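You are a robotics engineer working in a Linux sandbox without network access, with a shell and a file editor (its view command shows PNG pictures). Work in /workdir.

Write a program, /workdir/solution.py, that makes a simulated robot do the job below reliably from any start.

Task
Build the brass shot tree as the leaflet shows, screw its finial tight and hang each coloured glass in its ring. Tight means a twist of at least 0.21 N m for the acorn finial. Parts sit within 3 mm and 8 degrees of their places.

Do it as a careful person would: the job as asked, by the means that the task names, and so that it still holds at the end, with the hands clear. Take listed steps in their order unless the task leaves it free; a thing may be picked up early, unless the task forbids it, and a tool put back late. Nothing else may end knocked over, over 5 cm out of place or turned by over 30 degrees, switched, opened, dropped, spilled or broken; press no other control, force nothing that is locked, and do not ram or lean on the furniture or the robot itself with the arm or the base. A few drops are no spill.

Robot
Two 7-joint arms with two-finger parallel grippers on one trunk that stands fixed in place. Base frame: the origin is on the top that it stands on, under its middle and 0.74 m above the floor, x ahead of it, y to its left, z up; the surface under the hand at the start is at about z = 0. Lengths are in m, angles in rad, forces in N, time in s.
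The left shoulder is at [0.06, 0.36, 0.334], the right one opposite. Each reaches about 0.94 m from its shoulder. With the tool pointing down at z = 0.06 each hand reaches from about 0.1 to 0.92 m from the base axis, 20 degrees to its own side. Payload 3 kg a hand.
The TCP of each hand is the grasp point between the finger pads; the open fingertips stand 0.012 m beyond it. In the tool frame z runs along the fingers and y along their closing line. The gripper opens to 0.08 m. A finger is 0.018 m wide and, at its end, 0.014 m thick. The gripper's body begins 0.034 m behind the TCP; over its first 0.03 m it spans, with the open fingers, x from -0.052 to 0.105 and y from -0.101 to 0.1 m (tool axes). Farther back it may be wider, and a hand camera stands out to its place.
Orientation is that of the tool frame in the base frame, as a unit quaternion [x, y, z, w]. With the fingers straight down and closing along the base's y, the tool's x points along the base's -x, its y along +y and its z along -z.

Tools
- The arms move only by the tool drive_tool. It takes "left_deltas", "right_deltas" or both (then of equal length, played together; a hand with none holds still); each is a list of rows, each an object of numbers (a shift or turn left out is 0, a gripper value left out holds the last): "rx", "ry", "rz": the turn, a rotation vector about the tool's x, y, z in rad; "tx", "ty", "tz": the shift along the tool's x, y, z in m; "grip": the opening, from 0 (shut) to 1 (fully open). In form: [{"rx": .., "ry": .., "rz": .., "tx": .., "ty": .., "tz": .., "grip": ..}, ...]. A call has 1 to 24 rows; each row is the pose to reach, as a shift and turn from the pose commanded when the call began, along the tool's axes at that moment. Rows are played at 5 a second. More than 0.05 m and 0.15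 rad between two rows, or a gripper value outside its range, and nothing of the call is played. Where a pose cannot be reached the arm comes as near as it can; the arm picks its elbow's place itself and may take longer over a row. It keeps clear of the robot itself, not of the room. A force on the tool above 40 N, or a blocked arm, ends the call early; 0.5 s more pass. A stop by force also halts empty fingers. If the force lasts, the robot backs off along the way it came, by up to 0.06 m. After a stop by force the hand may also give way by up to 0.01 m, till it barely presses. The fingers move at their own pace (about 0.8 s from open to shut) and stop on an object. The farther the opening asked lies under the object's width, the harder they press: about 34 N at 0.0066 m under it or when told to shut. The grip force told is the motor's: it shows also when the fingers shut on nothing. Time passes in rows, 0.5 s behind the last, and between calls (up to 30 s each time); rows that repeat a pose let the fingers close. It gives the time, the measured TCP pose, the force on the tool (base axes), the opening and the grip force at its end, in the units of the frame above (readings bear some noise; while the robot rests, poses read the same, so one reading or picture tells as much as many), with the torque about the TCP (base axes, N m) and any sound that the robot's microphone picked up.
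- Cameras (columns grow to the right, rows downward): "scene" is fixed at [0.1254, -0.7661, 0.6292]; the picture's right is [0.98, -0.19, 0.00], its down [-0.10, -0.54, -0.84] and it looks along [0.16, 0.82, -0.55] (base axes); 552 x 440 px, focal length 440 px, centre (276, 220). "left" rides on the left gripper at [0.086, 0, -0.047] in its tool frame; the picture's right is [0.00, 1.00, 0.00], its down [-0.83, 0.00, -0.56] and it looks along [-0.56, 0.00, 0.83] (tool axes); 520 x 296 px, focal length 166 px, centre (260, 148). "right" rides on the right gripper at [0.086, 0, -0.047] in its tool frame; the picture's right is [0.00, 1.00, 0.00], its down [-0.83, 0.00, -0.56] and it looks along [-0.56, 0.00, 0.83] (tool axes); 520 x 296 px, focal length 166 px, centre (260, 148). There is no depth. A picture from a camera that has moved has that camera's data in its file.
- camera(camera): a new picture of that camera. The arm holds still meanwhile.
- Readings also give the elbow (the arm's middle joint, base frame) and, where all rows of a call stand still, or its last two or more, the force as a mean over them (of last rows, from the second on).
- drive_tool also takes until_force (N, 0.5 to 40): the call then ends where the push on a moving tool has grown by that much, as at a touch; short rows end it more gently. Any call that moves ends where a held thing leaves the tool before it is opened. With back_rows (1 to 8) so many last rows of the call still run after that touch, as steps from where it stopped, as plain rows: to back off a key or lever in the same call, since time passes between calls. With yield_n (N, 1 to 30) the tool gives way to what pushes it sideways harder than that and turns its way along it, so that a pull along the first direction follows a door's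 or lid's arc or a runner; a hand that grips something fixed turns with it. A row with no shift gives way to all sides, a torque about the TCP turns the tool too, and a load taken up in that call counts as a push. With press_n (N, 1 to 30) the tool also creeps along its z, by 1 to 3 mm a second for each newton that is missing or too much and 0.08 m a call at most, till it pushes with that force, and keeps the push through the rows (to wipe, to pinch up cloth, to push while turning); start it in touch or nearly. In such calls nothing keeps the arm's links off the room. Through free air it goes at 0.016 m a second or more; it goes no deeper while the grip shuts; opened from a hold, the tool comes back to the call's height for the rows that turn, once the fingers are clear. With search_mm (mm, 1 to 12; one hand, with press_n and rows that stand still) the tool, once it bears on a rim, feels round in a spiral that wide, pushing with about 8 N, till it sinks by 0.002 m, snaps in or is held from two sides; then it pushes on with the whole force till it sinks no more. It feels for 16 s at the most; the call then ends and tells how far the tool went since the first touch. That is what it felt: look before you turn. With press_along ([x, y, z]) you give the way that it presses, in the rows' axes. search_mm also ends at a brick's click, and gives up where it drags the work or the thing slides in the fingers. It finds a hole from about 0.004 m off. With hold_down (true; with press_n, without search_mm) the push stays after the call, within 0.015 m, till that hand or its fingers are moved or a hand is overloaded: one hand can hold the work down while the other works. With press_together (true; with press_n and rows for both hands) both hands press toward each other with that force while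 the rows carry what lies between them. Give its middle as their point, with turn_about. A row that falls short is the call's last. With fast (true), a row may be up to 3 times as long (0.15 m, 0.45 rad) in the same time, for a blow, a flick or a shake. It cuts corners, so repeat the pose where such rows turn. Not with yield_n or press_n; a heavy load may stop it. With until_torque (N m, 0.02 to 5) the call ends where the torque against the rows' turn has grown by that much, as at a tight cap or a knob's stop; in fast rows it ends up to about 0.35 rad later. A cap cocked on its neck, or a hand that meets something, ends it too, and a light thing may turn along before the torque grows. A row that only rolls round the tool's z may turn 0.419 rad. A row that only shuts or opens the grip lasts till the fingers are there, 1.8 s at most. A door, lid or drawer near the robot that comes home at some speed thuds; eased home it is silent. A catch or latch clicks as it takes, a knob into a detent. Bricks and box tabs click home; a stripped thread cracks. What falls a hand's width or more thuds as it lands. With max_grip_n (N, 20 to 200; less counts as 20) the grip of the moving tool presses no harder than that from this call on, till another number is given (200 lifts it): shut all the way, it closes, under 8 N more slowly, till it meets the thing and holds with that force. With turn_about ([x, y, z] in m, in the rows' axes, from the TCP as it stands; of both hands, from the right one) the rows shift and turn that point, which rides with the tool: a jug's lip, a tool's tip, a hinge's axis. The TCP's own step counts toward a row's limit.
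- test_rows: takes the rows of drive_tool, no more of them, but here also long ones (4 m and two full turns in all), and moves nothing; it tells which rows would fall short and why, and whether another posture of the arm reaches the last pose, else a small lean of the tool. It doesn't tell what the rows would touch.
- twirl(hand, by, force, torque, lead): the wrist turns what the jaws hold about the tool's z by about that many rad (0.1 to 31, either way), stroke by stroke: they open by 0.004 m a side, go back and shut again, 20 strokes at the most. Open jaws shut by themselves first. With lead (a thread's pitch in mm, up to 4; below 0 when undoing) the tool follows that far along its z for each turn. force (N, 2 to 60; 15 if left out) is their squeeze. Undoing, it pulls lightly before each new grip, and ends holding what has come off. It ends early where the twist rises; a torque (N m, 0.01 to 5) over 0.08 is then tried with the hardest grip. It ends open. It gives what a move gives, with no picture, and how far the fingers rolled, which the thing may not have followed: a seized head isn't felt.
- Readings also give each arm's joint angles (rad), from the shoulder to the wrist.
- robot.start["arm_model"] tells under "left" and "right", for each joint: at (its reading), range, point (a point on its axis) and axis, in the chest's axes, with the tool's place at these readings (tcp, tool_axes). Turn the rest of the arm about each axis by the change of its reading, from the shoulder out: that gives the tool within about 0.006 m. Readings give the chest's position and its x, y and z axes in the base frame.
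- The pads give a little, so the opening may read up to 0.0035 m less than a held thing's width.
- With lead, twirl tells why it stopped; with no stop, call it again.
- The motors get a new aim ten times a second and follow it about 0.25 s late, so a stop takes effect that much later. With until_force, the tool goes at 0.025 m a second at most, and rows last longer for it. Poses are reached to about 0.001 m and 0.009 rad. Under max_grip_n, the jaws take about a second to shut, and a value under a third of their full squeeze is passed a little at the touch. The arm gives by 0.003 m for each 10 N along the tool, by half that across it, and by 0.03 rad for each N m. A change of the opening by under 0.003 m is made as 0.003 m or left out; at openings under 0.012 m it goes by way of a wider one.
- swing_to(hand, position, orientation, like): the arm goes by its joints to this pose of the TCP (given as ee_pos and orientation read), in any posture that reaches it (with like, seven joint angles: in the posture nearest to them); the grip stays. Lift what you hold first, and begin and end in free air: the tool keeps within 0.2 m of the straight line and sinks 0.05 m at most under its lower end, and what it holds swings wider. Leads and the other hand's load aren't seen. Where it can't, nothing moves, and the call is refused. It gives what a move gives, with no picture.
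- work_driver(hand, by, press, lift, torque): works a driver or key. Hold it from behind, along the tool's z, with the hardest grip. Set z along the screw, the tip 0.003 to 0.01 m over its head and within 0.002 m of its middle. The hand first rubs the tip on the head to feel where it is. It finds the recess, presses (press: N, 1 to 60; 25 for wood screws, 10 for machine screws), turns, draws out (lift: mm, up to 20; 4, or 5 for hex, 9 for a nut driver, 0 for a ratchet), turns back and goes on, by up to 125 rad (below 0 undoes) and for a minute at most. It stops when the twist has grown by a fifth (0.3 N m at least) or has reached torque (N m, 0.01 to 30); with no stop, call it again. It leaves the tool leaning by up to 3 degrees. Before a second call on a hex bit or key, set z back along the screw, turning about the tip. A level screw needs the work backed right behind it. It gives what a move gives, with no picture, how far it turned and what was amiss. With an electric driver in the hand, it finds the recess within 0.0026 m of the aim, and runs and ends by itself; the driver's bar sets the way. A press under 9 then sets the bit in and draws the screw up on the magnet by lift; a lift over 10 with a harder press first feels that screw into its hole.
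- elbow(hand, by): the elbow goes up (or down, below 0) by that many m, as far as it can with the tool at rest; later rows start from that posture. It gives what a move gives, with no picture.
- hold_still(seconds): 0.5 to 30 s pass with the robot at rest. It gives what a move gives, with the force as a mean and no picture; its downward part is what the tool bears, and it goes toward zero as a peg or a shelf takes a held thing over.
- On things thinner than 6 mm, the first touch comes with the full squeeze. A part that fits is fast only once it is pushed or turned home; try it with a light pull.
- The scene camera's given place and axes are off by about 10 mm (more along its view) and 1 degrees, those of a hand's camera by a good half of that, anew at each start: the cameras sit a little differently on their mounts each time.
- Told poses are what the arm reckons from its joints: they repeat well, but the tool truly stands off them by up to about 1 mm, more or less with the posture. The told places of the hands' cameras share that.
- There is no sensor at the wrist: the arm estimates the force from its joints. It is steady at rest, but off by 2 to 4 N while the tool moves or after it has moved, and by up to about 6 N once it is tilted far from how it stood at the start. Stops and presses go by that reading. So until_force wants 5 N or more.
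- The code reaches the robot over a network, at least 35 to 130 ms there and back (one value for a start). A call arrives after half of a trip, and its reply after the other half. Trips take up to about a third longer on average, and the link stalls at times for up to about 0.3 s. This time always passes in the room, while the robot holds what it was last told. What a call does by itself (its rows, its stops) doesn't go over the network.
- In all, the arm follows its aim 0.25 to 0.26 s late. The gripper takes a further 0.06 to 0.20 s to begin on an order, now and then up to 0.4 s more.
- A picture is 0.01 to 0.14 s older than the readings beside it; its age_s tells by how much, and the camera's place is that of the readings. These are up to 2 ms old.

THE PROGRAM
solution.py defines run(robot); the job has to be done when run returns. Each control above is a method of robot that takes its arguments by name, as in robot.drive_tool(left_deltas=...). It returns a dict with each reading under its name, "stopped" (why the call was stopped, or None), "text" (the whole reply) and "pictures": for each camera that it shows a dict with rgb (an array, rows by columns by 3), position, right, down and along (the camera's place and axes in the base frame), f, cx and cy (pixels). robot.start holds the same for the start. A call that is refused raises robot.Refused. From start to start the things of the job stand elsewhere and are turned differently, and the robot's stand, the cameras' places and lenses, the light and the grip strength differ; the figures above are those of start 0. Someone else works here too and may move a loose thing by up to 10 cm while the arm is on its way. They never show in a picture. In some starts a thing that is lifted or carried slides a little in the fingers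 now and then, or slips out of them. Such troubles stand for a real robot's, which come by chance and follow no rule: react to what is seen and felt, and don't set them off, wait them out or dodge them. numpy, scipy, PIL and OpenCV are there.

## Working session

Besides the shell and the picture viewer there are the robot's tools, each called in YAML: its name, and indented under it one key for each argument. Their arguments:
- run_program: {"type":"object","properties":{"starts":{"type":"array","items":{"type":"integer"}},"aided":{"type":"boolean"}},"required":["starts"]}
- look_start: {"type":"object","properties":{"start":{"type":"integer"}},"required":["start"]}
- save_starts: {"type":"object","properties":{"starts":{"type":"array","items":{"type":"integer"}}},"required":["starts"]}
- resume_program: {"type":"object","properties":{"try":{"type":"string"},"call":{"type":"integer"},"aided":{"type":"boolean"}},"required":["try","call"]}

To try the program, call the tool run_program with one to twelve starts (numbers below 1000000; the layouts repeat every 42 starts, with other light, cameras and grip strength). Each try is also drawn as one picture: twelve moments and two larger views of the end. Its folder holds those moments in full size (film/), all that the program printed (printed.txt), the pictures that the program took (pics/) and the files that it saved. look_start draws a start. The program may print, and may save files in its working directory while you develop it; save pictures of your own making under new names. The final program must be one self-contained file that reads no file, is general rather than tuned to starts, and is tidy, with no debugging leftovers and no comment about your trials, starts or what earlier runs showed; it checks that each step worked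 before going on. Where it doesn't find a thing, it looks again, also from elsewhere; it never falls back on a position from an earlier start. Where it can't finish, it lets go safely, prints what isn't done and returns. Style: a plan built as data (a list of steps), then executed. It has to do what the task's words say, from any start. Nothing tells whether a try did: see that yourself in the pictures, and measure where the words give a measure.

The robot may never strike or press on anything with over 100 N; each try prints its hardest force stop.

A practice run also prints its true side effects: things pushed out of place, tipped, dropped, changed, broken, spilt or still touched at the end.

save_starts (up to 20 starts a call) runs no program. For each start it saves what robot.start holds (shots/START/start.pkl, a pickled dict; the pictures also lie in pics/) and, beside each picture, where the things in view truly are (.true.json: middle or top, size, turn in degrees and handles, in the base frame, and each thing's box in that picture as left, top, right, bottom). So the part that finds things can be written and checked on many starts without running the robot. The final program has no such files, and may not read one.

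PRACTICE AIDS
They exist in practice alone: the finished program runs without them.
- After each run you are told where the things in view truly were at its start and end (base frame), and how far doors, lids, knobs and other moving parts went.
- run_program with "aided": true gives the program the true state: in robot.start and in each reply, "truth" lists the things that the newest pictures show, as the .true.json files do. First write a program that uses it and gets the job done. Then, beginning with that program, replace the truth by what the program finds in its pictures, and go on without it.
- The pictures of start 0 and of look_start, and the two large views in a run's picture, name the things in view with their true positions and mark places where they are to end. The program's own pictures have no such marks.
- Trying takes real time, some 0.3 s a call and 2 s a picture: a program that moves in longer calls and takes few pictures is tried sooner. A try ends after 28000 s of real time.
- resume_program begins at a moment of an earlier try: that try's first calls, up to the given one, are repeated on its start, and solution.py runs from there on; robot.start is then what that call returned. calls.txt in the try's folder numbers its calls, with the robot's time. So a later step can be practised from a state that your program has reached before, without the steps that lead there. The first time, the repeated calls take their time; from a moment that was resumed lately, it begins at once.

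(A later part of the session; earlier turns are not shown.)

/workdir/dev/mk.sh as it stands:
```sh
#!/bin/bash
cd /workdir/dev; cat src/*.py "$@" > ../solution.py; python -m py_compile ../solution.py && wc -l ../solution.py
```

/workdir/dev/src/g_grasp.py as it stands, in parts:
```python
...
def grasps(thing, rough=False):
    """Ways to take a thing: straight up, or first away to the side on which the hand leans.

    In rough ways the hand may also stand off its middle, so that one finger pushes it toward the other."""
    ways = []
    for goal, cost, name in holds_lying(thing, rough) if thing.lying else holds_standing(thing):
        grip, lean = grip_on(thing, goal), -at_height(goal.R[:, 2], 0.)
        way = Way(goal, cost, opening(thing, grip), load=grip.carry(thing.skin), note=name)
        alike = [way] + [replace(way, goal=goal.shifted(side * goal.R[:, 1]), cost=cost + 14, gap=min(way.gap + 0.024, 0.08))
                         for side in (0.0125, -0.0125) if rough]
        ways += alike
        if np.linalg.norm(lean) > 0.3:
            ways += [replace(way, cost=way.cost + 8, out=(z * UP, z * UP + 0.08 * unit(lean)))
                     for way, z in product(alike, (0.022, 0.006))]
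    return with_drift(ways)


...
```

```bash
cd /workdir/dev; sed -i 's/cost=cost + 14, gap=min/cost=cost + 23, gap=min/' src/g_grasp.py; pkill -f mock.py; tail -n 14 /tmp/mock_all.txt | cut -c1-60; (OMP_NUM_THREADS=1 python /tmp/m5.py "[6,20,23]" > /tmp/a.txt 2>&1 & OMP_NUM_THREADS=1 python /tmp/m5.py "[34,39,31]" > /tmp/b.txt 2>&1; wait); sort -n /tmp/a.txt /tmp/b.txt; ./mk.sh dbg.py
```

```text
16 FAIL could not hang the blue glass calls 265 pics 78 cpu 
17 ok calls 296 pics 91 cpu 80 (lay 22) L:gre-12 R:lon R:sle
18 ok calls 283 pics 87 cpu 50 (lay 15) R:lon-12 L:sle R:med
19 ok calls 327 pics 95 cpu 83 (lay 23) L:sle-24 L:sle R:lon
21 ok calls 289 pics 87 cpu 59 (lay 15) R:lon L:sle R:med L:
22 ok calls 295 pics 87 cpu 73 (lay 16) R:lon-11 R:sle-24 R:
25 ok calls 320 pics 95 cpu 80 (lay 20) R:blu-24 L:lon-12 R:
26 ok calls 339 pics 99 cpu 90 (lay 22) L:lon R:sle L:med-11
27 ok calls 307 pics 91 cpu 57 (lay 9) L:lon-12 R:sle+36 R:m
28 ok calls 305 pics 95 cpu 80 (lay 16) L:gre-24 R:lon-12 R:
30 ok calls 266 pics 83 cpu 63 (lay 13) (no finial) (no oran
32 ok calls 282 pics 83 cpu 44 (lay 14) (no short arm) R:lon
33 ok calls 287 pics 87 cpu 60 (lay 13) (no blue glass) (no 
35 ok calls 290 pics 87 cpu 69 (lay 17) L:ora R:lon R:sle R:
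6 (345 240) [500, 500, 10]
20 (293 263) [500, 21, 500]
23 (463 121) [1000, 6, 500]
31 (328 154) [12, 16, 9]
34 (314 228) [500, 500, 18]
39 (303 220) [500, 500, 11]
2109 ../solution.py
```

```bash
cd /workdir/dev; ls; wc -l src/*; ./mk.sh dbg.py; wc -l ../solution.py
```

```text
ba0.py
base0.py
dbg.py
e1.py
e2.py
e3.py
e4.py
e5.py
e6.py
e7.py
e8.py
e9.py
ed.py
kin0.py
lay.py
mk.sh
mock.py
old_job0.py
show.py
src
t_body.py
t_plan.py
util.py
vt.py
x1.py
x2.py
x3.py
x4.py
x4h.py
x5.py
x6.py
x7.py
x8.py
x_old.py
x_truth.py
  101 src/a_head.py
   87 src/b_chain.py
  129 src/c_things.py
  200 src/d_plan.py
  165 src/e_hand.py
  106 src/f1_edges.py
  105 src/f2_view.py
   84 src/f3_fit.py
  190 src/f4_find.py
   96 src/g_grasp.py
  137 src/h_bench.py
  219 src/i_eyes.py
  398 src/j_job.py
 2017 total
2109 ../solution.py
2109 ../solution.py
```

```bash
cd /workdir/dev; cat src/a_head.py src/b_chain.py src/c_things.py src/d_plan.py
```

```text
"""Builds the brass shot tree, tightens its finial and hangs the six glasses."""
import re
from contextlib import suppress
from dataclasses import dataclass, field, replace
from functools import cached_property, lru_cache, partial
from itertools import compress, islice, product

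import cv2
import numpy as np
from scipy import ndimage
from scipy.optimize import least_squares
from scipy.spatial import cKDTree
from scipy.spatial.transform import Rotation

HANDS = ('left', 'right')
UP = np.array([0., 0., 1.])
rad = np.radians


class Trouble(Exception):
    """A step did not go as planned."""


class FellShort(Trouble):
    """An arm could not reach a pose."""


class Refusal(Trouble):
    """The robot would not carry out a call."""


# ------------------------------------------------------------------ geometry

def turn(vector):
    return Rotation.from_rotvec(vector).as_matrix()


def rotvec(matrix):
    return Rotation.from_matrix(matrix).as_rotvec()


def heading(angle):
    return np.stack([np.cos(angle), np.sin(angle), 0. * angle], -1)


def bearing(vector):
    return np.arctan2(vector[..., 1], vector[..., 0])


def unit(vector):
    return vector / np.linalg.norm(vector, axis=-1, keepdims=True)


def wrap(angle, period=2 * np.pi):
    return (angle + period / 2) % period - period / 2


def at_height(point, z):
    return np.array([point[0], point[1], z])


def apart(a, b):
    """Level distance between points."""
    return np.linalg.norm((np.asarray(a)[..., :2] - np.asarray(b)[..., :2]), axis=-1)


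def tool_axes(yaw, tilt=0.):
    """Fingers down, swung by tilt about their closing line; over 0 the camera is underneath."""
    c, s, ct, st = np.cos(yaw), np.sin(yaw), np.cos(tilt), np.sin(tilt)
    return np.array([[-c * ct, -s, c * st], [-s * ct, c, s * st], [-st, 0., -ct]])


@dataclass
class Pose:
    p: np.ndarray
    R: np.ndarray = field(default_factory=lambda: np.eye(3))

    def __matmul__(self, other):
        return Pose(self.p + self.R @ other.p, self.R @ other.R)

    def inverse(self):
        return Pose(-self.R.T @ self.p, self.R.T)

    def carry(self, points):
        return points @ self.R.T + self.p

    def local(self, points):
        return (points - self.p) @ self.R

    def shifted(self, by):
        return Pose(self.p + by, self.R)

    def at_height(self, z):
        return Pose(at_height(self.p, z), self.R)

    def toward(self, other, step, angle):
        """Poses on the straight way to another one, that one included."""
        swing = rotvec(self.R.T @ other.R)
        n = int(max(np.linalg.norm(other.p - self.p) / step, np.linalg.norm(swing) / angle)) + 1
        return [Pose(self.p + (other.p - self.p) * k / n, self.R @ turn(swing * k / n))
                for k in range(1, n + 1)]


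# ---------------------------------------------------------------- kinematics

class Chain:
    """One arm's kinematics and bulk, for many postures at once."""

    REST = np.array([0., -0.2, 0., 2.2, 0., 1.2, -0.7])
    WEIGHT = np.array([0.2, 0.3, 0.6, 0.3, 0.4, 0.3, 0.08])
    SHOULDER_BALLS = 8

    def __init__(self, model, chest):
        self.at = np.array(model['at'])
        self.low, self.high = np.array(model['range']).T
        self.point = np.array(model['point']) + chest
        self.axis = unit(np.array(model['axis']))
        self.tool = Pose(np.array(model['tcp']) + chest, turn(rotvec(np.array(model['tool_axes']).T)))
        self.cross = np.array([np.cross(np.eye(3), a) for a in self.axis])
        self.shoulder, _, upper, elbow, wrist, _, flange = self.point
        along = self.axis[4] * np.sign(self.axis[4] @ (wrist - elbow))
        z = self.tool.R[:, 2]
        head = flange - 0.107 * z
        side = unit(np.cross(z, head - wrist)) * np.sign(self.shoulder[1])    # the arms mirror each other
        housing = [(-0.075, 0.), (-0.04, 0.), (0., 0.), (0.04, 0.), (0.075, 0.), (-0.035, -0.07), (0.035, -0.07)]
        bulk = [*((0, self.shoulder + out * self.axis[1] + up * UP, 0.058) for out, up in housing),
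                (1, (self.shoulder + upper) / 2, 0.065), (2, upper, 0.065),
                (2, elbow + 0.055 * self.axis[3], 0.062), (3, elbow - 0.055 * self.axis[3], 0.062),
                (3, wrist - 0.31 * along, 0.064), (4, wrist - 0.24 * along, 0.066),
                (4, wrist - 0.18 * along + 0.05 * side, 0.06), (4, wrist - 0.11 * along + 0.085 * side, 0.044),
                (4, wrist - 0.055 * along + 0.085 * side, 0.046), (4, wrist + 0.085 * side, 0.056),
                (4, wrist + 0.035 * side, 0.056), (5, wrist, 0.054), (5, (wrist + head) / 2, 0.054),
                (5, head, 0.052), (5, head - 0.045 * z, 0.05), (5, head + 0.04 * z, 0.048)]
        self.link, self.centre, self.radius = (np.array(column) for column in zip(*bulk))

    def links(self, q):
        R, t, frames = np.eye(3), np.zeros((len(q), 3)), []
        for angle, K, point in zip((q - self.at).T[:, :, None, None], self.cross, self.point):
            turned = R @ (np.eye(3) + np.sin(angle) * K + (1 - np.cos(angle)) * (K @ K))
            R, t = turned, t + (R - turned) @ point
            frames.append((R, t))
        return tuple(np.stack(column, 1) for column in zip(*frames))

    def forward(self, q):
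        """TCP, tool axes and Jacobian."""
        R, t = self.links(q)
        tcp = R[:, 6] @ self.tool.p + t[:, 6]
        axis = np.einsum('njab,jb->nja', R, self.axis)
        point = np.einsum('njab,jb->nja', R, self.point) + t
        jacobian = np.concatenate([np.cross(axis, tcp[:, None] - point), axis], 2)
        return tcp, R[:, 6] @ self.tool.R, jacobian.transpose(0, 2, 1)

    def balls(self, q):
        R, t = self.links(q)
        return np.einsum('njab,jb->nja', R[:, self.link], self.centre) + t[:, self.link]

    def bulk(self, posture):
        return np.column_stack([self.balls(posture[None])[0], self.radius])

    def follow(self, q, p, R, rounds=3, damping=1e-4):
        """Moves the joints as little as possible toward poses; tells which were reached."""
        for k in range(rounds + 1):
            tcp, axes, J = self.forward(q)
            error = np.concatenate([p - tcp, rotvec(R @ axes.transpose(0, 2, 1))], 1)
            if k < rounds:
                Jt = J.transpose(0, 2, 1)
                step = (Jt @ np.linalg.solve(J @ Jt + damping * np.eye(6), error[..., None]))[..., 0]
                step /= np.maximum(1, np.abs(step).max(1, keepdims=True) / 0.5)
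                q = np.clip(q + step, self.low, self.high)
        return q, np.abs(error).max(1) < 2e-3

    def seeds(self, p, R):
        """Eight postures for each pose from which to solve."""
        azimuth = bearing(p - self.shoulder)
        sense = self.axis[0, 2]
        roll = sense * wrap(azimuth - bearing(R[:, :, 1]) + np.pi / 2)
        q = np.tile(self.REST, (len(p), 8, 1))
        q[:, :, 2] = [0, 0, 0.5, -0.5, 1., -1., 0.3, -0.3]
        q[:, :, 4] = [0, 0, 0, 0, 0, 0, 1.3, -1.3]
        q[:, :, 0] = sense * azimuth[:, None] - 0.9 * q[:, :, 2]
        q[:, :, 6] = self.REST[6] + wrap(roll - self.REST[6])[:, None]
        q[:, 1, 6] = 2 * self.REST[6] - q[:, 1, 6]
        return np.clip(q, self.low + 0.1, self.high - 0.1)

    def strain(self, q):
        """How awkward postures are."""
        margin = np.minimum(q - self.low, self.high - q).min(-1)
        return (q - self.REST) ** 2 @ self.WEIGHT + 40 * np.maximum(0.22 - margin, 0) + 99 * (margin < 0.04)


# -------------------------------------------------------------------- things

REACH = {'long arm': 0.1265, 'medium arm': 0.0975, 'short arm': 0.0685}    # hub to a ring's middle
COLOURS = ('green glass', 'orange glass', 'blue glass')
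RING_OUT, RING_IN, BAR_HALF, PLATE = 0.0246, 0.0198, 0.004, 0.004
DISC_RADIUS, DISC_TOP, COLLAR_TOP, HEX_TOP, STUD_FOOT, STUD_TOP = 0.075, 0.014, 0.058, 0.1985, 0.2025, 0.216
HEX_CORNER, STUD_RADIUS = 0.0063, 0.0035
GLASS_STEP = 0.035                                                          # its foot hangs so far under a ring's top
PROFILES = {                                                                # (radius, height) of what is round
    'hub': [(0.0139, 0.), (0.0137, 0.0178)],
    'sleeve': [(0.0098, 0.), (0.0098, 0.046)],
    'glass': [(0.0156, 0.0005), (0.0182, 0.028), (0.022, 0.0325), (0.0237, 0.058)],
    'finial': [(0.0138, 0.), (0.0139, 0.016), (0.008, 0.019), (0.0105, 0.024), (0.011, 0.028),
               (0.0095, 0.034), (0.006, 0.039), (0.001, 0.041)],
    'stand': [(DISC_RADIUS, 0.), (DISC_RADIUS, DISC_TOP), (0.013, DISC_TOP + 1e-4), (0.013, COLLAR_TOP),
              (0.0055, COLLAR_TOP + 1e-4), (0.0055, HEX_TOP), (STUD_RADIUS, STUD_FOOT), (STUD_RADIUS, STUD_TOP)]}
REST_TILTS = {'hub': rad([0]), 'finial': rad([0, 102]), 'sleeve': rad([0, 90]), 'glass': rad([0, 79, 180])}


def circle(radius, z=0., x=0., step=0.008):
    n = max(6, int(2 * np.pi * radius / step))
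    return radius * heading(np.arange(n) * 2 * np.pi / n) + [x, 0., z]


def segment(a, b, step=0.008):
    return np.linspace(a, b, int(np.linalg.norm(np.subtract(b, a)) / step) + 2)


def padded(points, radius):
    """Points as balls: rows of x, y, z and radius."""
    return np.column_stack([points, np.full(len(points), radius)])


@dataclass(eq=False)
class Thing:
    """Its frame lies in the middle of its underside, z along its axis, x along an arm's bar."""
    kind: str
    pose: Pose
    placed: bool = False           # part of the tree
    lost: bool = False             # last seen at its pose, but no longer there

    @property
    def shape(self):
        return 'hub' if self.kind in REACH else 'glass' if self.kind in COLOURS else self.kind

    @property
    def profile(self):
        return np.array(PROFILES[self.shape])

    @property
    def height(self):
        return self.profile[-1, 1]

    @property
    def middle(self):
        return self.pose.p + self.pose.R[:, 2] * self.height / 2

    @property
    def yaw(self):
        return bearing(self.pose.R[:, 0])

    @property
    def upright(self):
        return bool(self.pose.R[2, 2] > 0.9)

    @property
    def upside_down(self):
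        return bool(self.pose.R[2, 2] < -0.9)

    @property
    def lying(self):
        return not self.upright and not self.upside_down

    @property
    def loose(self):
        return not self.placed and not self.lost

    def radius_at(self, z):
        return np.interp(z, self.profile[:, 1], self.profile[:, 0])

    @property
    def skin(self):
        return skin_of(self.kind)

    def balls(self):
        return padded(self.pose.carry(self.skin), 0.001)


@lru_cache(None)
def skin_of(kind):
    """Points all over a thing, in its own frame."""
    thing = Thing(kind, None)
    levels = np.linspace(0, thing.height, int(thing.height / 0.012) + 2)
    points = [circle(thing.radius_at(z), z, step=0.01) for z in levels]
    if kind in REACH:
        reach = REACH[kind]
        points += [circle(RING_OUT, PLATE / 2, side * reach) for side in (1, -1)]
        points += [segment([RING_OUT - reach, y, PLATE / 2], [reach - RING_OUT, y, PLATE / 2], 0.012)
                   for y in (BAR_HALF, -BAR_HALF)]
    if kind == 'stand':
        points += [circle(r, DISC_TOP, step=0.012) for r in (0.035, 0.055, DISC_RADIUS)]
    return np.concatenate(points)


def standing(point, yaw=0., z=0.):
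    return Pose(at_height(point, z), turn(UP * yaw))


def resting(thing, point, tilt):
    """A round thing that touches the table, with its middle over a point and its axis tilted toward x."""
    radius, z = thing.profile.T
    R = turn([0, tilt, 0])
    foot = at_height(point, 0.) - R[:, 2] * thing.height / 2
    return Pose(at_height(foot, (radius * abs(R[2, 0]) - z * R[2, 2]).max()), R)


def trunk_balls(shoulders):
    """The robot's own fixed parts: the pole with its foot and plate, and the arms' feet."""
    parts = [padded(segment([0., 0., 0.1], [-0.19, 0., 0.9], 0.02), 0.022),
             np.array([[0., 0., 0., 0.056], [0., 0., 0.025, 0.047], [0., 0., 0.05, 0.047]])]
    parts += [padded(segment([-0.11, y, 0.083], [0.066, y, 0.083], 0.014), 0.015) for y in (-0.016, 0., 0.016)]
    for shoulder in shoulders:
        parts += [padded(segment(at_height(shoulder, 0.), at_height(shoulder, 0.1), 0.04), 0.085),
                  padded(segment(at_height(shoulder, 0.15), shoulder, 0.04), 0.07)]
        parts += [padded(np.array([at_height(shoulder, 0.02) + [x, y, 0.] for x in (-0.1, -0.05, 0.)]), 0.065)
                  for y in (-0.04, 0.04)]
    return np.concatenate(parts)


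# ------------------------------------------------------- clearance and reach

SAFE_Z = 0.35          # the TCP swings at this height, over all that stands about
TIGHT, ROOMY = 0.005, 0.025
GIVE = 0.003           # of the clearance, where there is no other way
HAND_BOXES = [         # tool frame, lowest and highest corner
    [(-0.024, -0.104, -0.06), (0.024, 0.104, -0.034)], [(-0.033, -0.104, -0.12), (0.033, 0.104, -0.06)],
    [(-0.053, -0.022, -0.09), (0., 0.022, -0.043)], [(0.07, -0.018, -0.085), (0.107, 0.018, -0.045)],
    [(0., -0.012, -0.11), (0.09, 0.012, -0.07)], [(-0.045, -0.045, -0.17), (0.045, 0.045, -0.1)],
    [(0., 0., -0.15), (0.075, 0.08, -0.105)]]


def hand_boxes(gap):
    """With no gap given, the fingers are left out."""
    if gap is None:
        return np.array(HAND_BOXES, np.float32)
    fingers = [[(-0.009, -gap / 2 - 0.015, -0.012), (0.009, gap / 2 + 0.015, 0.012)],
               [(-0.011, -gap / 2 - 0.027, -0.034), (0.011, gap / 2 + 0.027, -0.008)]]
    return np.array(fingers + HAND_BOXES, np.float32)


@dataclass
class Space:
    """What a hand has to keep clear of: balls, the table and the wall ahead."""
    balls: np.ndarray
    wall: float

    def around(self, points, distance):
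        low, high = points.min(0) - distance, points.max(0) + distance
        centre, radius = self.balls[:, :3], self.balls[:, 3:]
        return self.balls[((centre + radius > low) & (centre - radius < high)).all(1)].astype(np.float32)

    def hand_room(self, p, R, gap):
        """Clearance of the hand in each pose; the fingertips may come down to the table."""
        corners = np.array([c for box in hand_boxes(gap)[1:] for c in product(*box.T)])
        corners = corners @ R.transpose(0, 2, 1) + p[:, None]
        return np.min([corners[..., 2].min(1), self.wall - corners[..., 0].max(1), self.ball_room(p, R, gap)], 0)

    def ball_room(self, p, R, gap, rounding=0.):
        """The same from the balls alone; the hand's edges may be taken as rounded."""
        boxes, room = hand_boxes(gap), np.full(len(p), ROOMY)
        bevel = np.minimum(rounding, np.ptp(boxes, axis=1).min(1) / 2)
        low, high = boxes[:, 0] + bevel[:, None], boxes[:, 1] - bevel[:, None]
        balls = self.around(p - 0.07 * R[:, :, 2], 0.16)
        for start in range(0, len(p) if len(balls) else 0, 256):
            chunk = slice(start, start + 256)
            local = ((balls[:, :3] - p[chunk, None]) @ R[chunk]).astype(np.float32)
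            margin = balls[:, 3:] + ROOMY
            within = (local + margin > boxes[:, 0].min(0)) & (local - margin < boxes[:, 1].max(0))
            pose, ball = np.nonzero(within.all(2))
            near = local[pose, ball][:, None]
            outside = np.maximum(np.maximum(low - near, near - high), 0)
            np.minimum.at(room, pose + start, (np.sqrt((outside ** 2).sum(2)) - bevel).min(1) - balls[ball, 3])
        return room

    def load_room(self, p, R, load):
        """Clearance of a held thing, given as points in the tool frame."""
        points = load @ R.transpose(0, 2, 1) + p[:, None]
        balls = self.around(points.reshape(-1, 3), ROOMY)
        room = np.full(len(p), ROOMY)
        for radius in np.unique(balls[:, 3]):
            distance = cKDTree(balls[balls[:, 3] == radius, :3]).query(points, distance_upper_bound=radius + ROOMY)[0]
            room = np.minimum(room, distance.min(1) - radius)
        return room

    def arm_room(self, chain, q):
        centre, radius = chain.balls(q)[:, chain.SHOULDER_BALLS:], chain.radius[chain.SHOULDER_BALLS:]
        room = np.minimum(centre[..., 2] - radius, self.wall - centre[..., 0] - radius).min(1).clip(None, ROOMY)
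        for size in np.unique(self.balls[:, 3]):
            tree = cKDTree(self.balls[self.balls[:, 3] == size, :3])
            distance = tree.query(centre, distance_upper_bound=size + radius.max() + ROOMY)[0]
            room = np.minimum(room, (distance - radius).min(1) - size)
        return room


@dataclass
class Way:
    """A hand's way between the swinging height and a goal, given from the goal outward."""
    goal: Pose
    cost: float = 0.
    gap: float = 0.08              # between the fingers
    out: tuple = ()                # corners on the way out, as shifts from the goal
    drift: float = 0.              # how far ahead it goes as it rises to the swinging height
    load: np.ndarray = None        # points of a held thing, in the tool frame
    note: object = None
    hand: object = None
    posture: np.ndarray = None     # at the entry

    def corners(self):
        poses = [self.goal] + [self.goal.shifted(shift) for shift in self.out]
        top = max(SAFE_Z, poses[-1].p[2] + 0.01)
        over = poses[-1].at_height(min(top, poses[-1].p[2] + 0.07))
        return poses + [over, over.at_height(top).shifted([self.drift, 0., 0.])]

    def same_as(self, other):
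        return (np.allclose(self.goal.p, other.goal.p, atol=0.002) and np.allclose(self.goal.R, other.goal.R, atol=0.03)
                and np.allclose(self.samples(), other.samples(), atol=0.002))

    def samples(self, n=12):
        corners = np.array([pose.p for pose in self.corners()])
        length = np.r_[0, np.cumsum(np.linalg.norm(np.diff(corners, axis=0), axis=1))]
        return np.stack([np.interp(np.linspace(0, 1, n) ** 1.4 * length[-1], length, c) for c in corners.T], 1)


def crowding(room):
    return np.where(room < TIGHT, np.inf, 12 * (1 - room / ROOMY) ** 2)


def clear_ways(ways, space):
    """Those ways on which the hand touches nothing, with the cost of a tight squeeze added."""
    clear = []
    for gap in {way.gap for way in ways}:
        alike = [way for way in ways if way.gap == gap]
        room = space.hand_room(np.array([w.goal.p for w in alike]), np.array([w.goal.R for w in alike]), gap)
        for way in compress(alike, room >= TIGHT):
            p = way.samples()
            cost = crowding(space.hand_room(p, np.tile(way.goal.R, (len(p), 1, 1)), gap).min())
            clear += [replace(way, cost=way.cost + cost)] if cost < np.inf else []
    return clear


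def reachable_ways(ways, hand, space):
    """Those ways that the arm can follow, each with its best posture and the cost of that added."""
    ways = [way for way in ways if not any(map(way.same_as, hand.refused))]
    if not ways:
        return []
    chain, gap = hand.chain, min(way.gap for way in ways)
    p, R = np.array([way.samples() for way in ways]), np.array([way.goal.R for way in ways])
    q = chain.seeds(p[:, 0], R).reshape(-1, 7)
    index = np.repeat(np.arange(len(ways)), len(q) // len(ways))
    room = Space(hand.bounds, np.inf).ball_room(p.reshape(-1, 3), np.repeat(R, p.shape[1], 0), gap, 0.024)
    cost, doubt = np.zeros(len(q)), crowding(room.reshape(len(ways), -1).min(1))
    space = Space(np.concatenate([space.balls, hand.bounds]), space.wall)
    for snag in hand.snags:
        near = np.linalg.norm(p - snag.p, axis=2).min(1) < 0.05
        doubt += 40 * near / (1 + (np.linalg.norm(rotvec(R @ snag.R.T), axis=1) / rad(20)) ** 2)
    for k in range(p.shape[1]):
        q, reached = chain.follow(q, p[index, k], R[index], *((3, 1e-4) if k else (22, 2e-3)))
        cost = np.maximum(cost, chain.strain(q) + crowding(space.arm_room(chain, q) - 0.004))
        keep = reached & (cost < 60) & (doubt[index] < np.inf)
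        q, index, cost = q[keep], index[keep], cost[keep]
        if not len(q):
            return []
    cost += doubt[index]
    best = [np.where(index == i, cost, np.inf).argmin() for i in np.unique(index)]
    return [replace(ways[index[k]], cost=ways[index[k]].cost + cost[k], hand=hand, posture=q[k]) for k in best]


def load_fits(way, space):
    """Whether a held thing keeps clear of all that it doesn't already lie against at the goal."""
    if way.load is None or not len(way.load):
        return True
    p = way.samples(60)
    against = cKDTree(way.goal.carry(way.load)).query(space.balls[:, :3])[0] < space.balls[:, 3] + 0.007
    rest = Space(space.balls[~against], space.wall)
    return rest.load_room(p, np.repeat(way.goal.R[None], len(p), 0), way.load).min() > 0.004


def best_ways(ways, hands, space, batch=48):
    """Yields the ways that work, roughly the cheapest first."""
    ways = sorted(ways, key=lambda way: way.cost)
    found = []
    for start in range(0, len(ways), batch):
        clear = clear_ways(ways[start:start + batch], space)
        for hand in hands:
            found += reachable_ways(clear, hand, space)
        found.sort(key=lambda way: way.cost)
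        bound = ways[start + batch].cost + 3 if start + batch < len(ways) else np.inf
        while found and found[0].cost <= bound:
            way = found.pop(0)
            if load_fits(way, space):
                yield way


def joint_path(postures, step):
    """Postures on the straight ways between some, the first left out."""
    return np.concatenate([np.linspace(a, b, int(np.abs(b - a)[:6].max() / step + abs(b - a)[6] / step / 3) + 2)[1:]
                           for a, b in zip(postures, postures[1:])])


def routes(hand, goal, space):
    """Yields lists of postures over which an arm swings clear of everything, the shorter first."""
    chain, start = hand.chain, hand.read('joint angles')

    def room(q):
        p, R, _ = chain.forward(q)
        free = np.minimum(space.hand_room(p, R, hand.gap), space.arm_room(chain, q))
        if hand.thing:
            free = np.minimum(free, space.load_room(p, R, hand.grip.carry(hand.thing.skin)) - 0.002)
        return free.min()

    needed = min(0.02, room(np.array([start, goal])) - 0.002)
    scatter = np.random.default_rng(0).normal(size=(240, 7)) * np.linspace(0.1, 0.7, 240)[:, None]
    vias = np.clip((start + goal) / 2 + scatter * [1, 1, 1, 1, 1, 1, 2], chain.low + 0.15, chain.high - 0.15)
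    options = [[start, goal]] + [[start, via, goal] for via in vias[chain.forward(vias)[0][:, 2] > SAFE_Z]]
    for postures in options:
        if room(np.array(postures)) >= needed and room(joint_path(postures, 0.06)) >= needed:
            yield joint_path(postures, 1.3)
```

```bash
cd /workdir/dev; cat src/e_hand.py src/g_grasp.py src/h_bench.py
```

```text
# --------------------------------------------------------------------- hands

class Hand:
    """One arm: its readings and its moves, in the base frame."""

    def __init__(self, robot, name, readings):
        self.robot, self.name, self.readings = robot, name, readings
        self.chain = Chain(readings['arm_model'][name], np.array(readings['chest position']))
        self.mount = Pose(np.zeros(3))  # how its camera sits off its told place
        self.table_colour = None       # as its camera shows it
        self.thing = None              # what it holds
        self.grip = None               # and the pose of that in the tool frame
        self.first_grip = None         # and that pose as it was taken
        self.rest = None               # and the thing as it was found
        self.width = 0.                # and the gap at which it is held
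        self.caught = False            # and whether it has slipped and just hangs by an edge
        self.bounds = padded(self.chain.shoulder[None], 0.138)    # where the robot won't let it go
        self.trail = []                # the corners by which it has come in under something
        self.snags = []                # poses at which it fell short or met something
        self.refused = []              # ways that the robot could not follow

    def read(self, what):
        return np.array(self.readings[f'{self.name}_{what}'])

    @property
    def pose(self):
        return Pose(self.read('ee_pos'), Rotation.from_quat(self.read('orientation')).as_matrix())

    @property
    def gap(self):
        return float(self.read('finger_gap'))

    def call(self, control, **arguments):
        try:
            reply = getattr(self.robot, control)(**arguments)
        except self.robot.Refused as refusal:
            raise Refusal(f'{control} was refused: {refusal}') from None
        self.readings.update(reply)
        if self.thing:
            self.thing.pose = self.pose @ self.grip
            if self.gap < 0.45 * self.width or 'left the tool' in (reply.get('stopped') or ''):
                self.slipped()
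        return reply

    def hold(self, thing, grip, caught=False):
        self.thing, self.grip, self.first_grip, self.width, self.caught = thing, grip, grip, self.gap, caught

    def slipped(self):
        thing, self.thing = self.thing, None
        self.jaws(0.)
        thing.lost = self.gap < 0.002
        if not thing.lost:
            self.hold(thing, self.grip.shifted(-0.02 * self.pose.R[2]), caught=True)
        raise Trouble(f'the {thing.kind} slipped {"out of" if thing.lost else "in"} the {self.name} hand')

    def rows(self, poses, gap=None):
        rows = []
        for pose in poses:
            delta = self.pose.inverse() @ pose
            rows.append(dict(zip(('tx', 'ty', 'tz', 'rx', 'ry', 'rz'), map(float, (*delta.p, *rotvec(delta.R))))))
            if gap is not None:
                rows[-1]['grip'] = float(gap / 0.08)
        return {self.name + '_deltas': rows}

    def rehearse(self, way):
        """Asks the robot, at the entry of a way, whether the arm can follow it."""
        poses = [Pose(p, way.goal.R) for p in way.samples(20)[::-1]]
        short = re.search(r'fall short: row (\d+)', self.call('test_rows', **self.rows(poses, way.gap))['text'])
        if short:
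            self.snags.append(poses[int(short[1]) - 1])
            raise FellShort(f'the {self.name} arm would fall short')

    def drive(self, *goals, step=0.035, gap=None, rest=0, **options):
        """Goes straight through the goals; tells whether nothing stopped it."""
        poses, height = [self.pose], self.pose.p[2]
        for goal in goals:
            poses += poses[-1].toward(goal, step, 0.12)
        poses = poses[1:] + poses[-1:] * rest
        for start in range(0, len(poses), 24):
            reply = self.call('drive_tool', **self.rows(poses[start:start + 24], gap), **options)
            if 'blocked' in (reply['stopped'] or '') or ('leant on' in reply['text'] and self.pose.p[2] < height):
                self.snags.append(self.pose)
                raise Trouble(f'the {self.name} arm met something')
            if reply['stopped']:
                return False
            if np.linalg.norm(self.pose.p - poses[start:start + 24][-1].p) > 0.008:
                self.snags.append(self.pose)
                raise FellShort(f'the {self.name} arm fell short')
        return True

    def move(self, *goals, **options):
        if not self.drive(*goals, **options):
            self.snags.append(self.pose)
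            raise Trouble(f'the {self.name} hand met something')

    def feel(self, goal, step=0.004):
        """Goes slowly till the goal or a touch that lasts; tells how far short it ended."""
        for force in (6., 7., 8., 8.):
            before = self.pose.p
            if self.drive(goal, step=step, until_force=force):
                break
            if force > 6 and np.linalg.norm(self.pose.p - before) < 0.002:
                break
        return np.linalg.norm(self.pose.p - goal.p)

    def settle(self, goal):
        """Takes out what is left of a move's error."""
        for _ in range(2):
            error = self.pose.inverse() @ goal
            if np.linalg.norm(error.p) > 0.0004 or np.linalg.norm(rotvec(error.R)) > 0.01:
                self.move(goal)

    def jaws(self, gap):
        self.call('drive_tool', **self.rows([self.pose], gap))

    def twirl(self, by, force, torque, **options):
        """Tells whether the twist rose to the torque."""
        reply = self.call('twirl', hand=self.name, by=by, force=force, torque=torque, **options)
        return 'torque' in (reply['stopped'] or '')

    def release(self):
        self.thing = None
        self.jaws(min(self.gap + 0.018, 0.08))

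    def rise(self):
        """Goes up by the way on which it came, as near to the swinging height as it gets."""
        while self.trail:
            self.move(self.trail.pop())
        if self.pose.p[2] < SAFE_Z - 0.01:
            with suppress(FellShort):
                self.move(self.pose.at_height(SAFE_Z))

    def swing(self, pose, posture):
        """Tells whether the arm got there."""
        try:
            reply = self.call('swing_to', hand=self.name, position=pose.p.tolist(), like=posture.tolist(),
                              orientation=Rotation.from_matrix(pose.R).as_quat().tolist())
        except Refusal:
            return False
        if reply['stopped']:
            raise Trouble(f'the {self.name} arm was stopped in its swing: {reply["stopped"]}')
        return np.linalg.norm(self.pose.p - pose.p) < 0.01

    def travel(self, pose, posture, space):
        """Swings to a pose; where a route is refused, it takes another."""
        for attempt in range(6):
            route = next(islice(routes(self, posture, space), attempt, None), None)
            if route is None:
                break
            poses = [*map(Pose, *self.chain.forward(route)[:2])][:-1] + [pose]
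            if all(map(self.swing, poses, route)):
                return
        self.snags.append(pose)
        raise FellShort(f'the {self.name} arm found no way to swing')

    def balls(self):
        """The room that the arm and hand take as they stand."""
        arm = self.chain.bulk(self.read('joint angles'))
        hand = [(0., y, z) for y in np.linspace(-0.08, 0.08, 5) for z in (-0.06, -0.095)]
        hand += [(0.088, 0., -0.065), (-0.025, 0., -0.065), (0., 0., -0.14), (0.04, 0.045, -0.13)]
        fingers = [(0., side * (self.gap / 2 + y), z) for side in (1, -1) for y, z in ((0.007, 0.), (0.013, -0.02))]
        return np.concatenate([arm, padded(self.pose.carry(np.array(hand)), 0.045),
                               padded(self.pose.carry(np.array(fingers)), 0.017)])


# ---------------------------------------------------------- grasps and places

TILTS = rad([0, -12, 12, -24, 24, -36, 36, -48, -62])
YAWS = rad(np.arange(0, 360, 15))


def tip_depth(tilt):
    """How far the fingertips reach under the TCP."""
    return 0.012 * abs(np.cos(tilt)) + 0.009 * abs(np.sin(tilt))


def span(thing, grip):
    """From where to where a thing's round body reaches along the closing line."""
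    radius, z = thing.profile.T
    centre, side = grip.p[1] + z * grip.R[1, 2], radius * np.hypot(*grip.R[1, :2])
    return np.array([(centre - side).min(), (centre + side).max()])


def opening(thing, grip):
    return min(0.08, 0.002 * np.round((np.ptp(span(thing, grip)) + 0.018) / 0.002))


def askew(grip):
    return abs(grip.R[1, 2]) > 0.2


def grip_on(thing, tool):
    """A thing's pose in the tool frame, once the fingers have brought it midway between them."""
    grip = tool.inverse() @ thing.pose
    if askew(grip):
        return grip.shifted([0., -span(thing, grip).mean(), 0.])
    axis = grip.R[:, 2]
    square = turn(np.cross(axis, unit(axis * [1, 0, 1])))
    pivot = grip.p - axis * (axis @ grip.p)
    return Pose(pivot * [1, 0, 1] + square @ (grip.p - pivot), square @ grip.R)


def holds_standing(thing):
    """Yields tool poses on a standing thing, each with its cost and a name for the grip that it gives."""
    for tilt, yaw in product(TILTS, YAWS):
        if thing.kind in REACH:
            skew = abs(wrap(yaw, np.pi))
            astride = skew < rad(35)
            z = tip_depth(tilt) + (0.003 if astride else 0.0065)
            cost = 16 * tilt ** 2 + 2 * (not astride) + 3 * (skew < rad(20))
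            yield Pose(thing.pose.p + z * UP, tool_axes(thing.yaw + yaw, tilt)), cost, (tilt, yaw)
        else:
            z = {'sleeve': 0.043, 'glass': 0.049, 'finial': 0.015}[thing.shape]
            yield Pose(thing.middle + (z - thing.height / 2) * UP, tool_axes(yaw, tilt)), 8 * tilt ** 2, tilt


def holds_lying(thing, rough):
    """The same on a lying thing; rough holds lie askew to its axis and only serve to move it."""
    axis, ground = thing.pose.R[:, 2], thing.balls()[:, 2].min().clip(0)
    waist = {'sleeve': 0.023, 'glass': 0.046, 'finial': 0.011}[thing.shape]
    for yaw in YAWS if rough else YAWS[::12]:
        skew = abs(wrap(yaw, np.pi))
        point = thing.pose.p + axis * np.interp(skew, rad([25, 60]), [waist, thing.height / 2])
        for tilt in TILTS[:5] if skew > 0.1 else rad(np.arange(-60, 30, 6)):
            z = max(point[2], ground + tip_depth(tilt) + 0.002)
            cost = 2 * tilt ** 2 + 6 * abs(np.sin(2 * skew)) + 2 * skew
            yield Pose(at_height(point, z), tool_axes(bearing(axis) + yaw, tilt)), cost, (tilt, yaw)


def grasps(thing, rough=False):
    """Ways to take a thing: straight up, or first away to the side on which the hand leans.

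    In rough ways the hand may also stand off its middle, so that one finger pushes it toward the other."""
    ways = []
    for goal, cost, name in holds_lying(thing, rough) if thing.lying else holds_standing(thing):
        grip, lean = grip_on(thing, goal), -at_height(goal.R[:, 2], 0.)
        way = Way(goal, cost, opening(thing, grip), load=grip.carry(thing.skin), note=name)
        alike = [way] + [replace(way, goal=goal.shifted(side * goal.R[:, 1]), cost=cost + 23, gap=min(way.gap + 0.024, 0.08))
                         for side in (0.0125, -0.0125) if rough]
        ways += alike
        if np.linalg.norm(lean) > 0.3:
            ways += [replace(way, cost=way.cost + 8, out=(z * UP, z * UP + 0.08 * unit(lean)))
                     for way, z in product(alike, (0.022, 0.006))]
    return with_drift(ways)


def with_drift(ways):
    """Adds, for ways near the robot, ones that keep off its shoulders as they rise."""
    return ways + [replace(way, cost=way.cost + 2, drift=0.1) for way in ways if way.goal.p[0] < 0.32]


def way_down(thing, grip, pose, cost, skin):
    """The way that puts a held thing in a pose."""
    return Way(pose @ grip.inverse(), cost, opening(thing, grip), load=grip.carry(skin), note=pose)


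def spun(pose, angles):
    """A pose turned about the upright through its origin."""
    return [Pose(pose.p, turn(UP * angle) @ pose.R) for angle in angles]


# ------------------------------------------------------------------ the bench

class Bench:
    """The hands, what is known of the things about them, and the ways that follow from it."""

    def __init__(self, robot):
        readings = dict(robot.start)
        self.hands = [Hand(robot, name, readings) for name in HANDS]
        self.trunk = trunk_balls([hand.chain.shoulder for hand in self.hands])
        self.things, self.stand = [], None
        self.leaflets, self.clutter, self.wall = np.zeros((0, 4)), np.zeros((0, 4)), 0.8
        self.spots = np.zeros((0, 3))          # open table
        self.give = 0.                         # how much nearer to things than usual the hands may come
        self.berths = {}
        for hand, side in zip(self.hands, (1, -1)):
            pose = Pose(hand.chain.shoulder + [0.2, 0.38 * side, 0.06], tool_axes(side * rad(40)))
            self.berths[hand] = reachable_ways([Way(pose)], hand, Space(self.trunk, self.wall))[0]
        feet = [segment(at_height(hand.chain.shoulder, 0.), at_height(hand.chain.shoulder, 0.14), 0.02) for hand in self.hands]
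        for hand, berth in self.berths.items():
            parked = hand.chain.bulk(berth.posture) + [0., 0., 0., 0.006]
            self.other(hand).bounds = np.concatenate([self.other(hand).bounds, padded(np.concatenate(feet), 0.097), parked])

    def other(self, hand):
        return self.hands[hand is self.hands[0]]

    def besides(self, *things):
        """The other things whose places are known."""
        return [thing for thing in self.things if not thing.lost and thing not in things]

    def space(self, things, give=0.):
        balls = np.concatenate([self.trunk, self.leaflets, self.clutter, *(thing.balls() for thing in things)])
        return Space(balls - [0., 0., 0., max(give, self.give)], self.wall)

    def swing(self, way):
        hand = way.hand
        hand.rise()
        space = self.space(self.besides(hand.thing))
        space.balls = np.concatenate([space.balls, hand.bounds[:1], self.other(hand).balls()])
        hand.travel(way.corners()[-1], way.posture, space)

    def park(self, hand):
        if np.linalg.norm(hand.pose.p - self.berths[hand].corners()[-1].p) > 0.02:
            self.swing(self.berths[hand])

    def enter(self, plan):
        """Brings a hand, with the other one aside, to the entry of the way that plan() gives; tells that way.

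        Where the robot can't follow a way, it plans again."""
        for way in islice(iter(plan, None), 10):
            with suppress(FellShort):
                self.park(self.other(way.hand))
                self.swing(way)
                if way.goal.p[2] < SAFE_Z - 0.02:
                    way.hand.rehearse(way)
                return way
            way.hand.refused.append(way)
        return None

    def best(self, ways, things, hands=None):
        return next(best_ways(ways, self.hands if hands is None else hands, self.space(things)), None)

    def workable(self, thing, things, put, rough=False):
        """Yields ways to take a thing, among others, for whose grip put() has a way on; with the cost of both."""
        onward = {}
        for way in best_ways(grasps(thing, rough), self.hands, self.space(things)):
            key = (way.hand, way.note)
            if key not in onward:
                onward[key] = put(way.hand, grip_on(thing, way.goal))
            if onward[key]:
                yield way, way.cost + onward[key].cost
            if len(onward) > (8 if any(onward.values()) else 40):
                return

    def choose(self, thing, put, rough):
        best, least = None, np.inf
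        for way, cost in self.workable(thing, self.besides(thing), put, rough):
            if cost < least:
                best, least = way, cost
            if way.cost + 2 > least:
                break
        return best

    def blockers(self, thing, put, rough):
        """The fewest loose things that have to go before a thing can be taken."""
        spaces = {other: Space(other.balls(), np.inf) for other in self.besides(thing) if other.loose}
        ways = islice(self.workable(thing, self.besides(thing, *spaces), put, rough), 60)
        return min(([other for other, space in spaces.items() if not (clear_ways([way], space) and load_fits(way, space))]
                    for way, _ in ways), key=len, default=[])

    def way_on(self, step, thing, things, hand, grip, give=0.):
        """The best way to bring a held thing to its place on the tree; its note is the thing's pose at the end."""
        place, skin, space = step.place(things), thing.skin, self.space(things, give)
        if step.action == 'hang':
            lifts, skin = [0.005], skin[skin[:, 2] > GLASS_STEP]
        else:
            post = next(other for other in things if other.kind == 'stand')
            space.balls = space.balls[apart(space.balls, place.p) > 0.012]
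            skin = skin[np.hypot(skin[:, 0], skin[:, 1]) > 0.02]
            lifts, tool = np.arange(0.001, max(HEX_TOP - 0.008 - place.p[2], 0.0025), 0.001), place @ grip.inverse()
            room = Space(post.balls(), np.inf).hand_room(tool.p + np.outer(lifts, UP), np.tile(tool.R, (len(lifts), 1, 1)), None)
            lifts = lifts[np.minimum.accumulate(room[::-1])[::-1] >= TIGHT][:41:20]
        poses = spun(place, (0., np.pi) if thing.kind in REACH else YAWS)
        ways = [way_down(thing, grip, pose.shifted(lift * UP), 5. * k, skin)
                for (k, lift), pose in product(enumerate(lifts), poses)]
        return next(best_ways(with_drift(ways), [hand], space), None)

    def way_aside(self, thing, rest, hand, grip):
        """The best way to put a held thing down on open table: upright if it can be, else on its side."""
        others = self.besides(thing)
        space, spots = self.space(others), self.spots
        low = space.balls[space.balls[:, 2] < 0.15]
        room = np.min([cKDTree(low[low[:, 3] == size, :2]).query(spots[:, :2])[0] - size
                       for size in np.unique(low[:, 3])], 0)
        from_post = apart(spots, self.stand.pose.p)
        cost = (200 * (0.1 - room).clip(0) + 300 * (0.25 - from_post).clip(0) + 15 * from_post
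                + 40 * abs(spots[:, 0] - 0.38) + 99 * (apart(spots, rest.middle) < 0.03))
        for other in others:
            if other.lying:
                cost += 200 * (0.14 - apart(spots, other.middle)).clip(0)
        attitudes = []
        if rest.upright or (rest.lying and thing.shape != 'finial' and not askew(grip)):
            attitudes.append((Pose(np.zeros(3)), 0.))
        if rest.lying:
            attitudes.append((Pose(resting(thing, UP, REST_TILTS[thing.shape][1]).p * UP, rest.pose.R), 30.))
        if rest.upside_down:       # tipped so far that it settles on its side
            attitudes += [(resting(thing, UP, rad(105)) @ standing(UP, side - bearing(grip.R[1])), 0.)
                          for side in rad([90, -90])]
        options = [(pose, cost[k] + extra) for k in np.argsort(cost)[:90:3] for attitude, extra in attitudes
                   for pose in spun(attitude.shifted(spots[k] * [1, 1, 0]), YAWS[::2])]
        p, R = np.array([pose.p for pose, _ in options]), np.array([pose.R for pose, _ in options])
        on_table = cKDTree(spots[:, :2]).query((thing.skin @ R.transpose(0, 2, 1) + p[:, None])[..., :2])[0].max(1) < 0.045
        options = [option for option, fits in zip(options, on_table & (space.load_room(p, R, thing.skin) > 0.012)) if fits]
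        ways = [way_down(thing, grip, pose, cost, thing.skin) for pose, cost in options + [(rest.pose, 150.)]]
        ways = [way for way in ways if way.goal.p[2] > tip_depth(np.arccos(way.goal.R[2, 2].clip(-1, 1))) - 0.002]
        return next(best_ways(ways, [hand], space), None)
```

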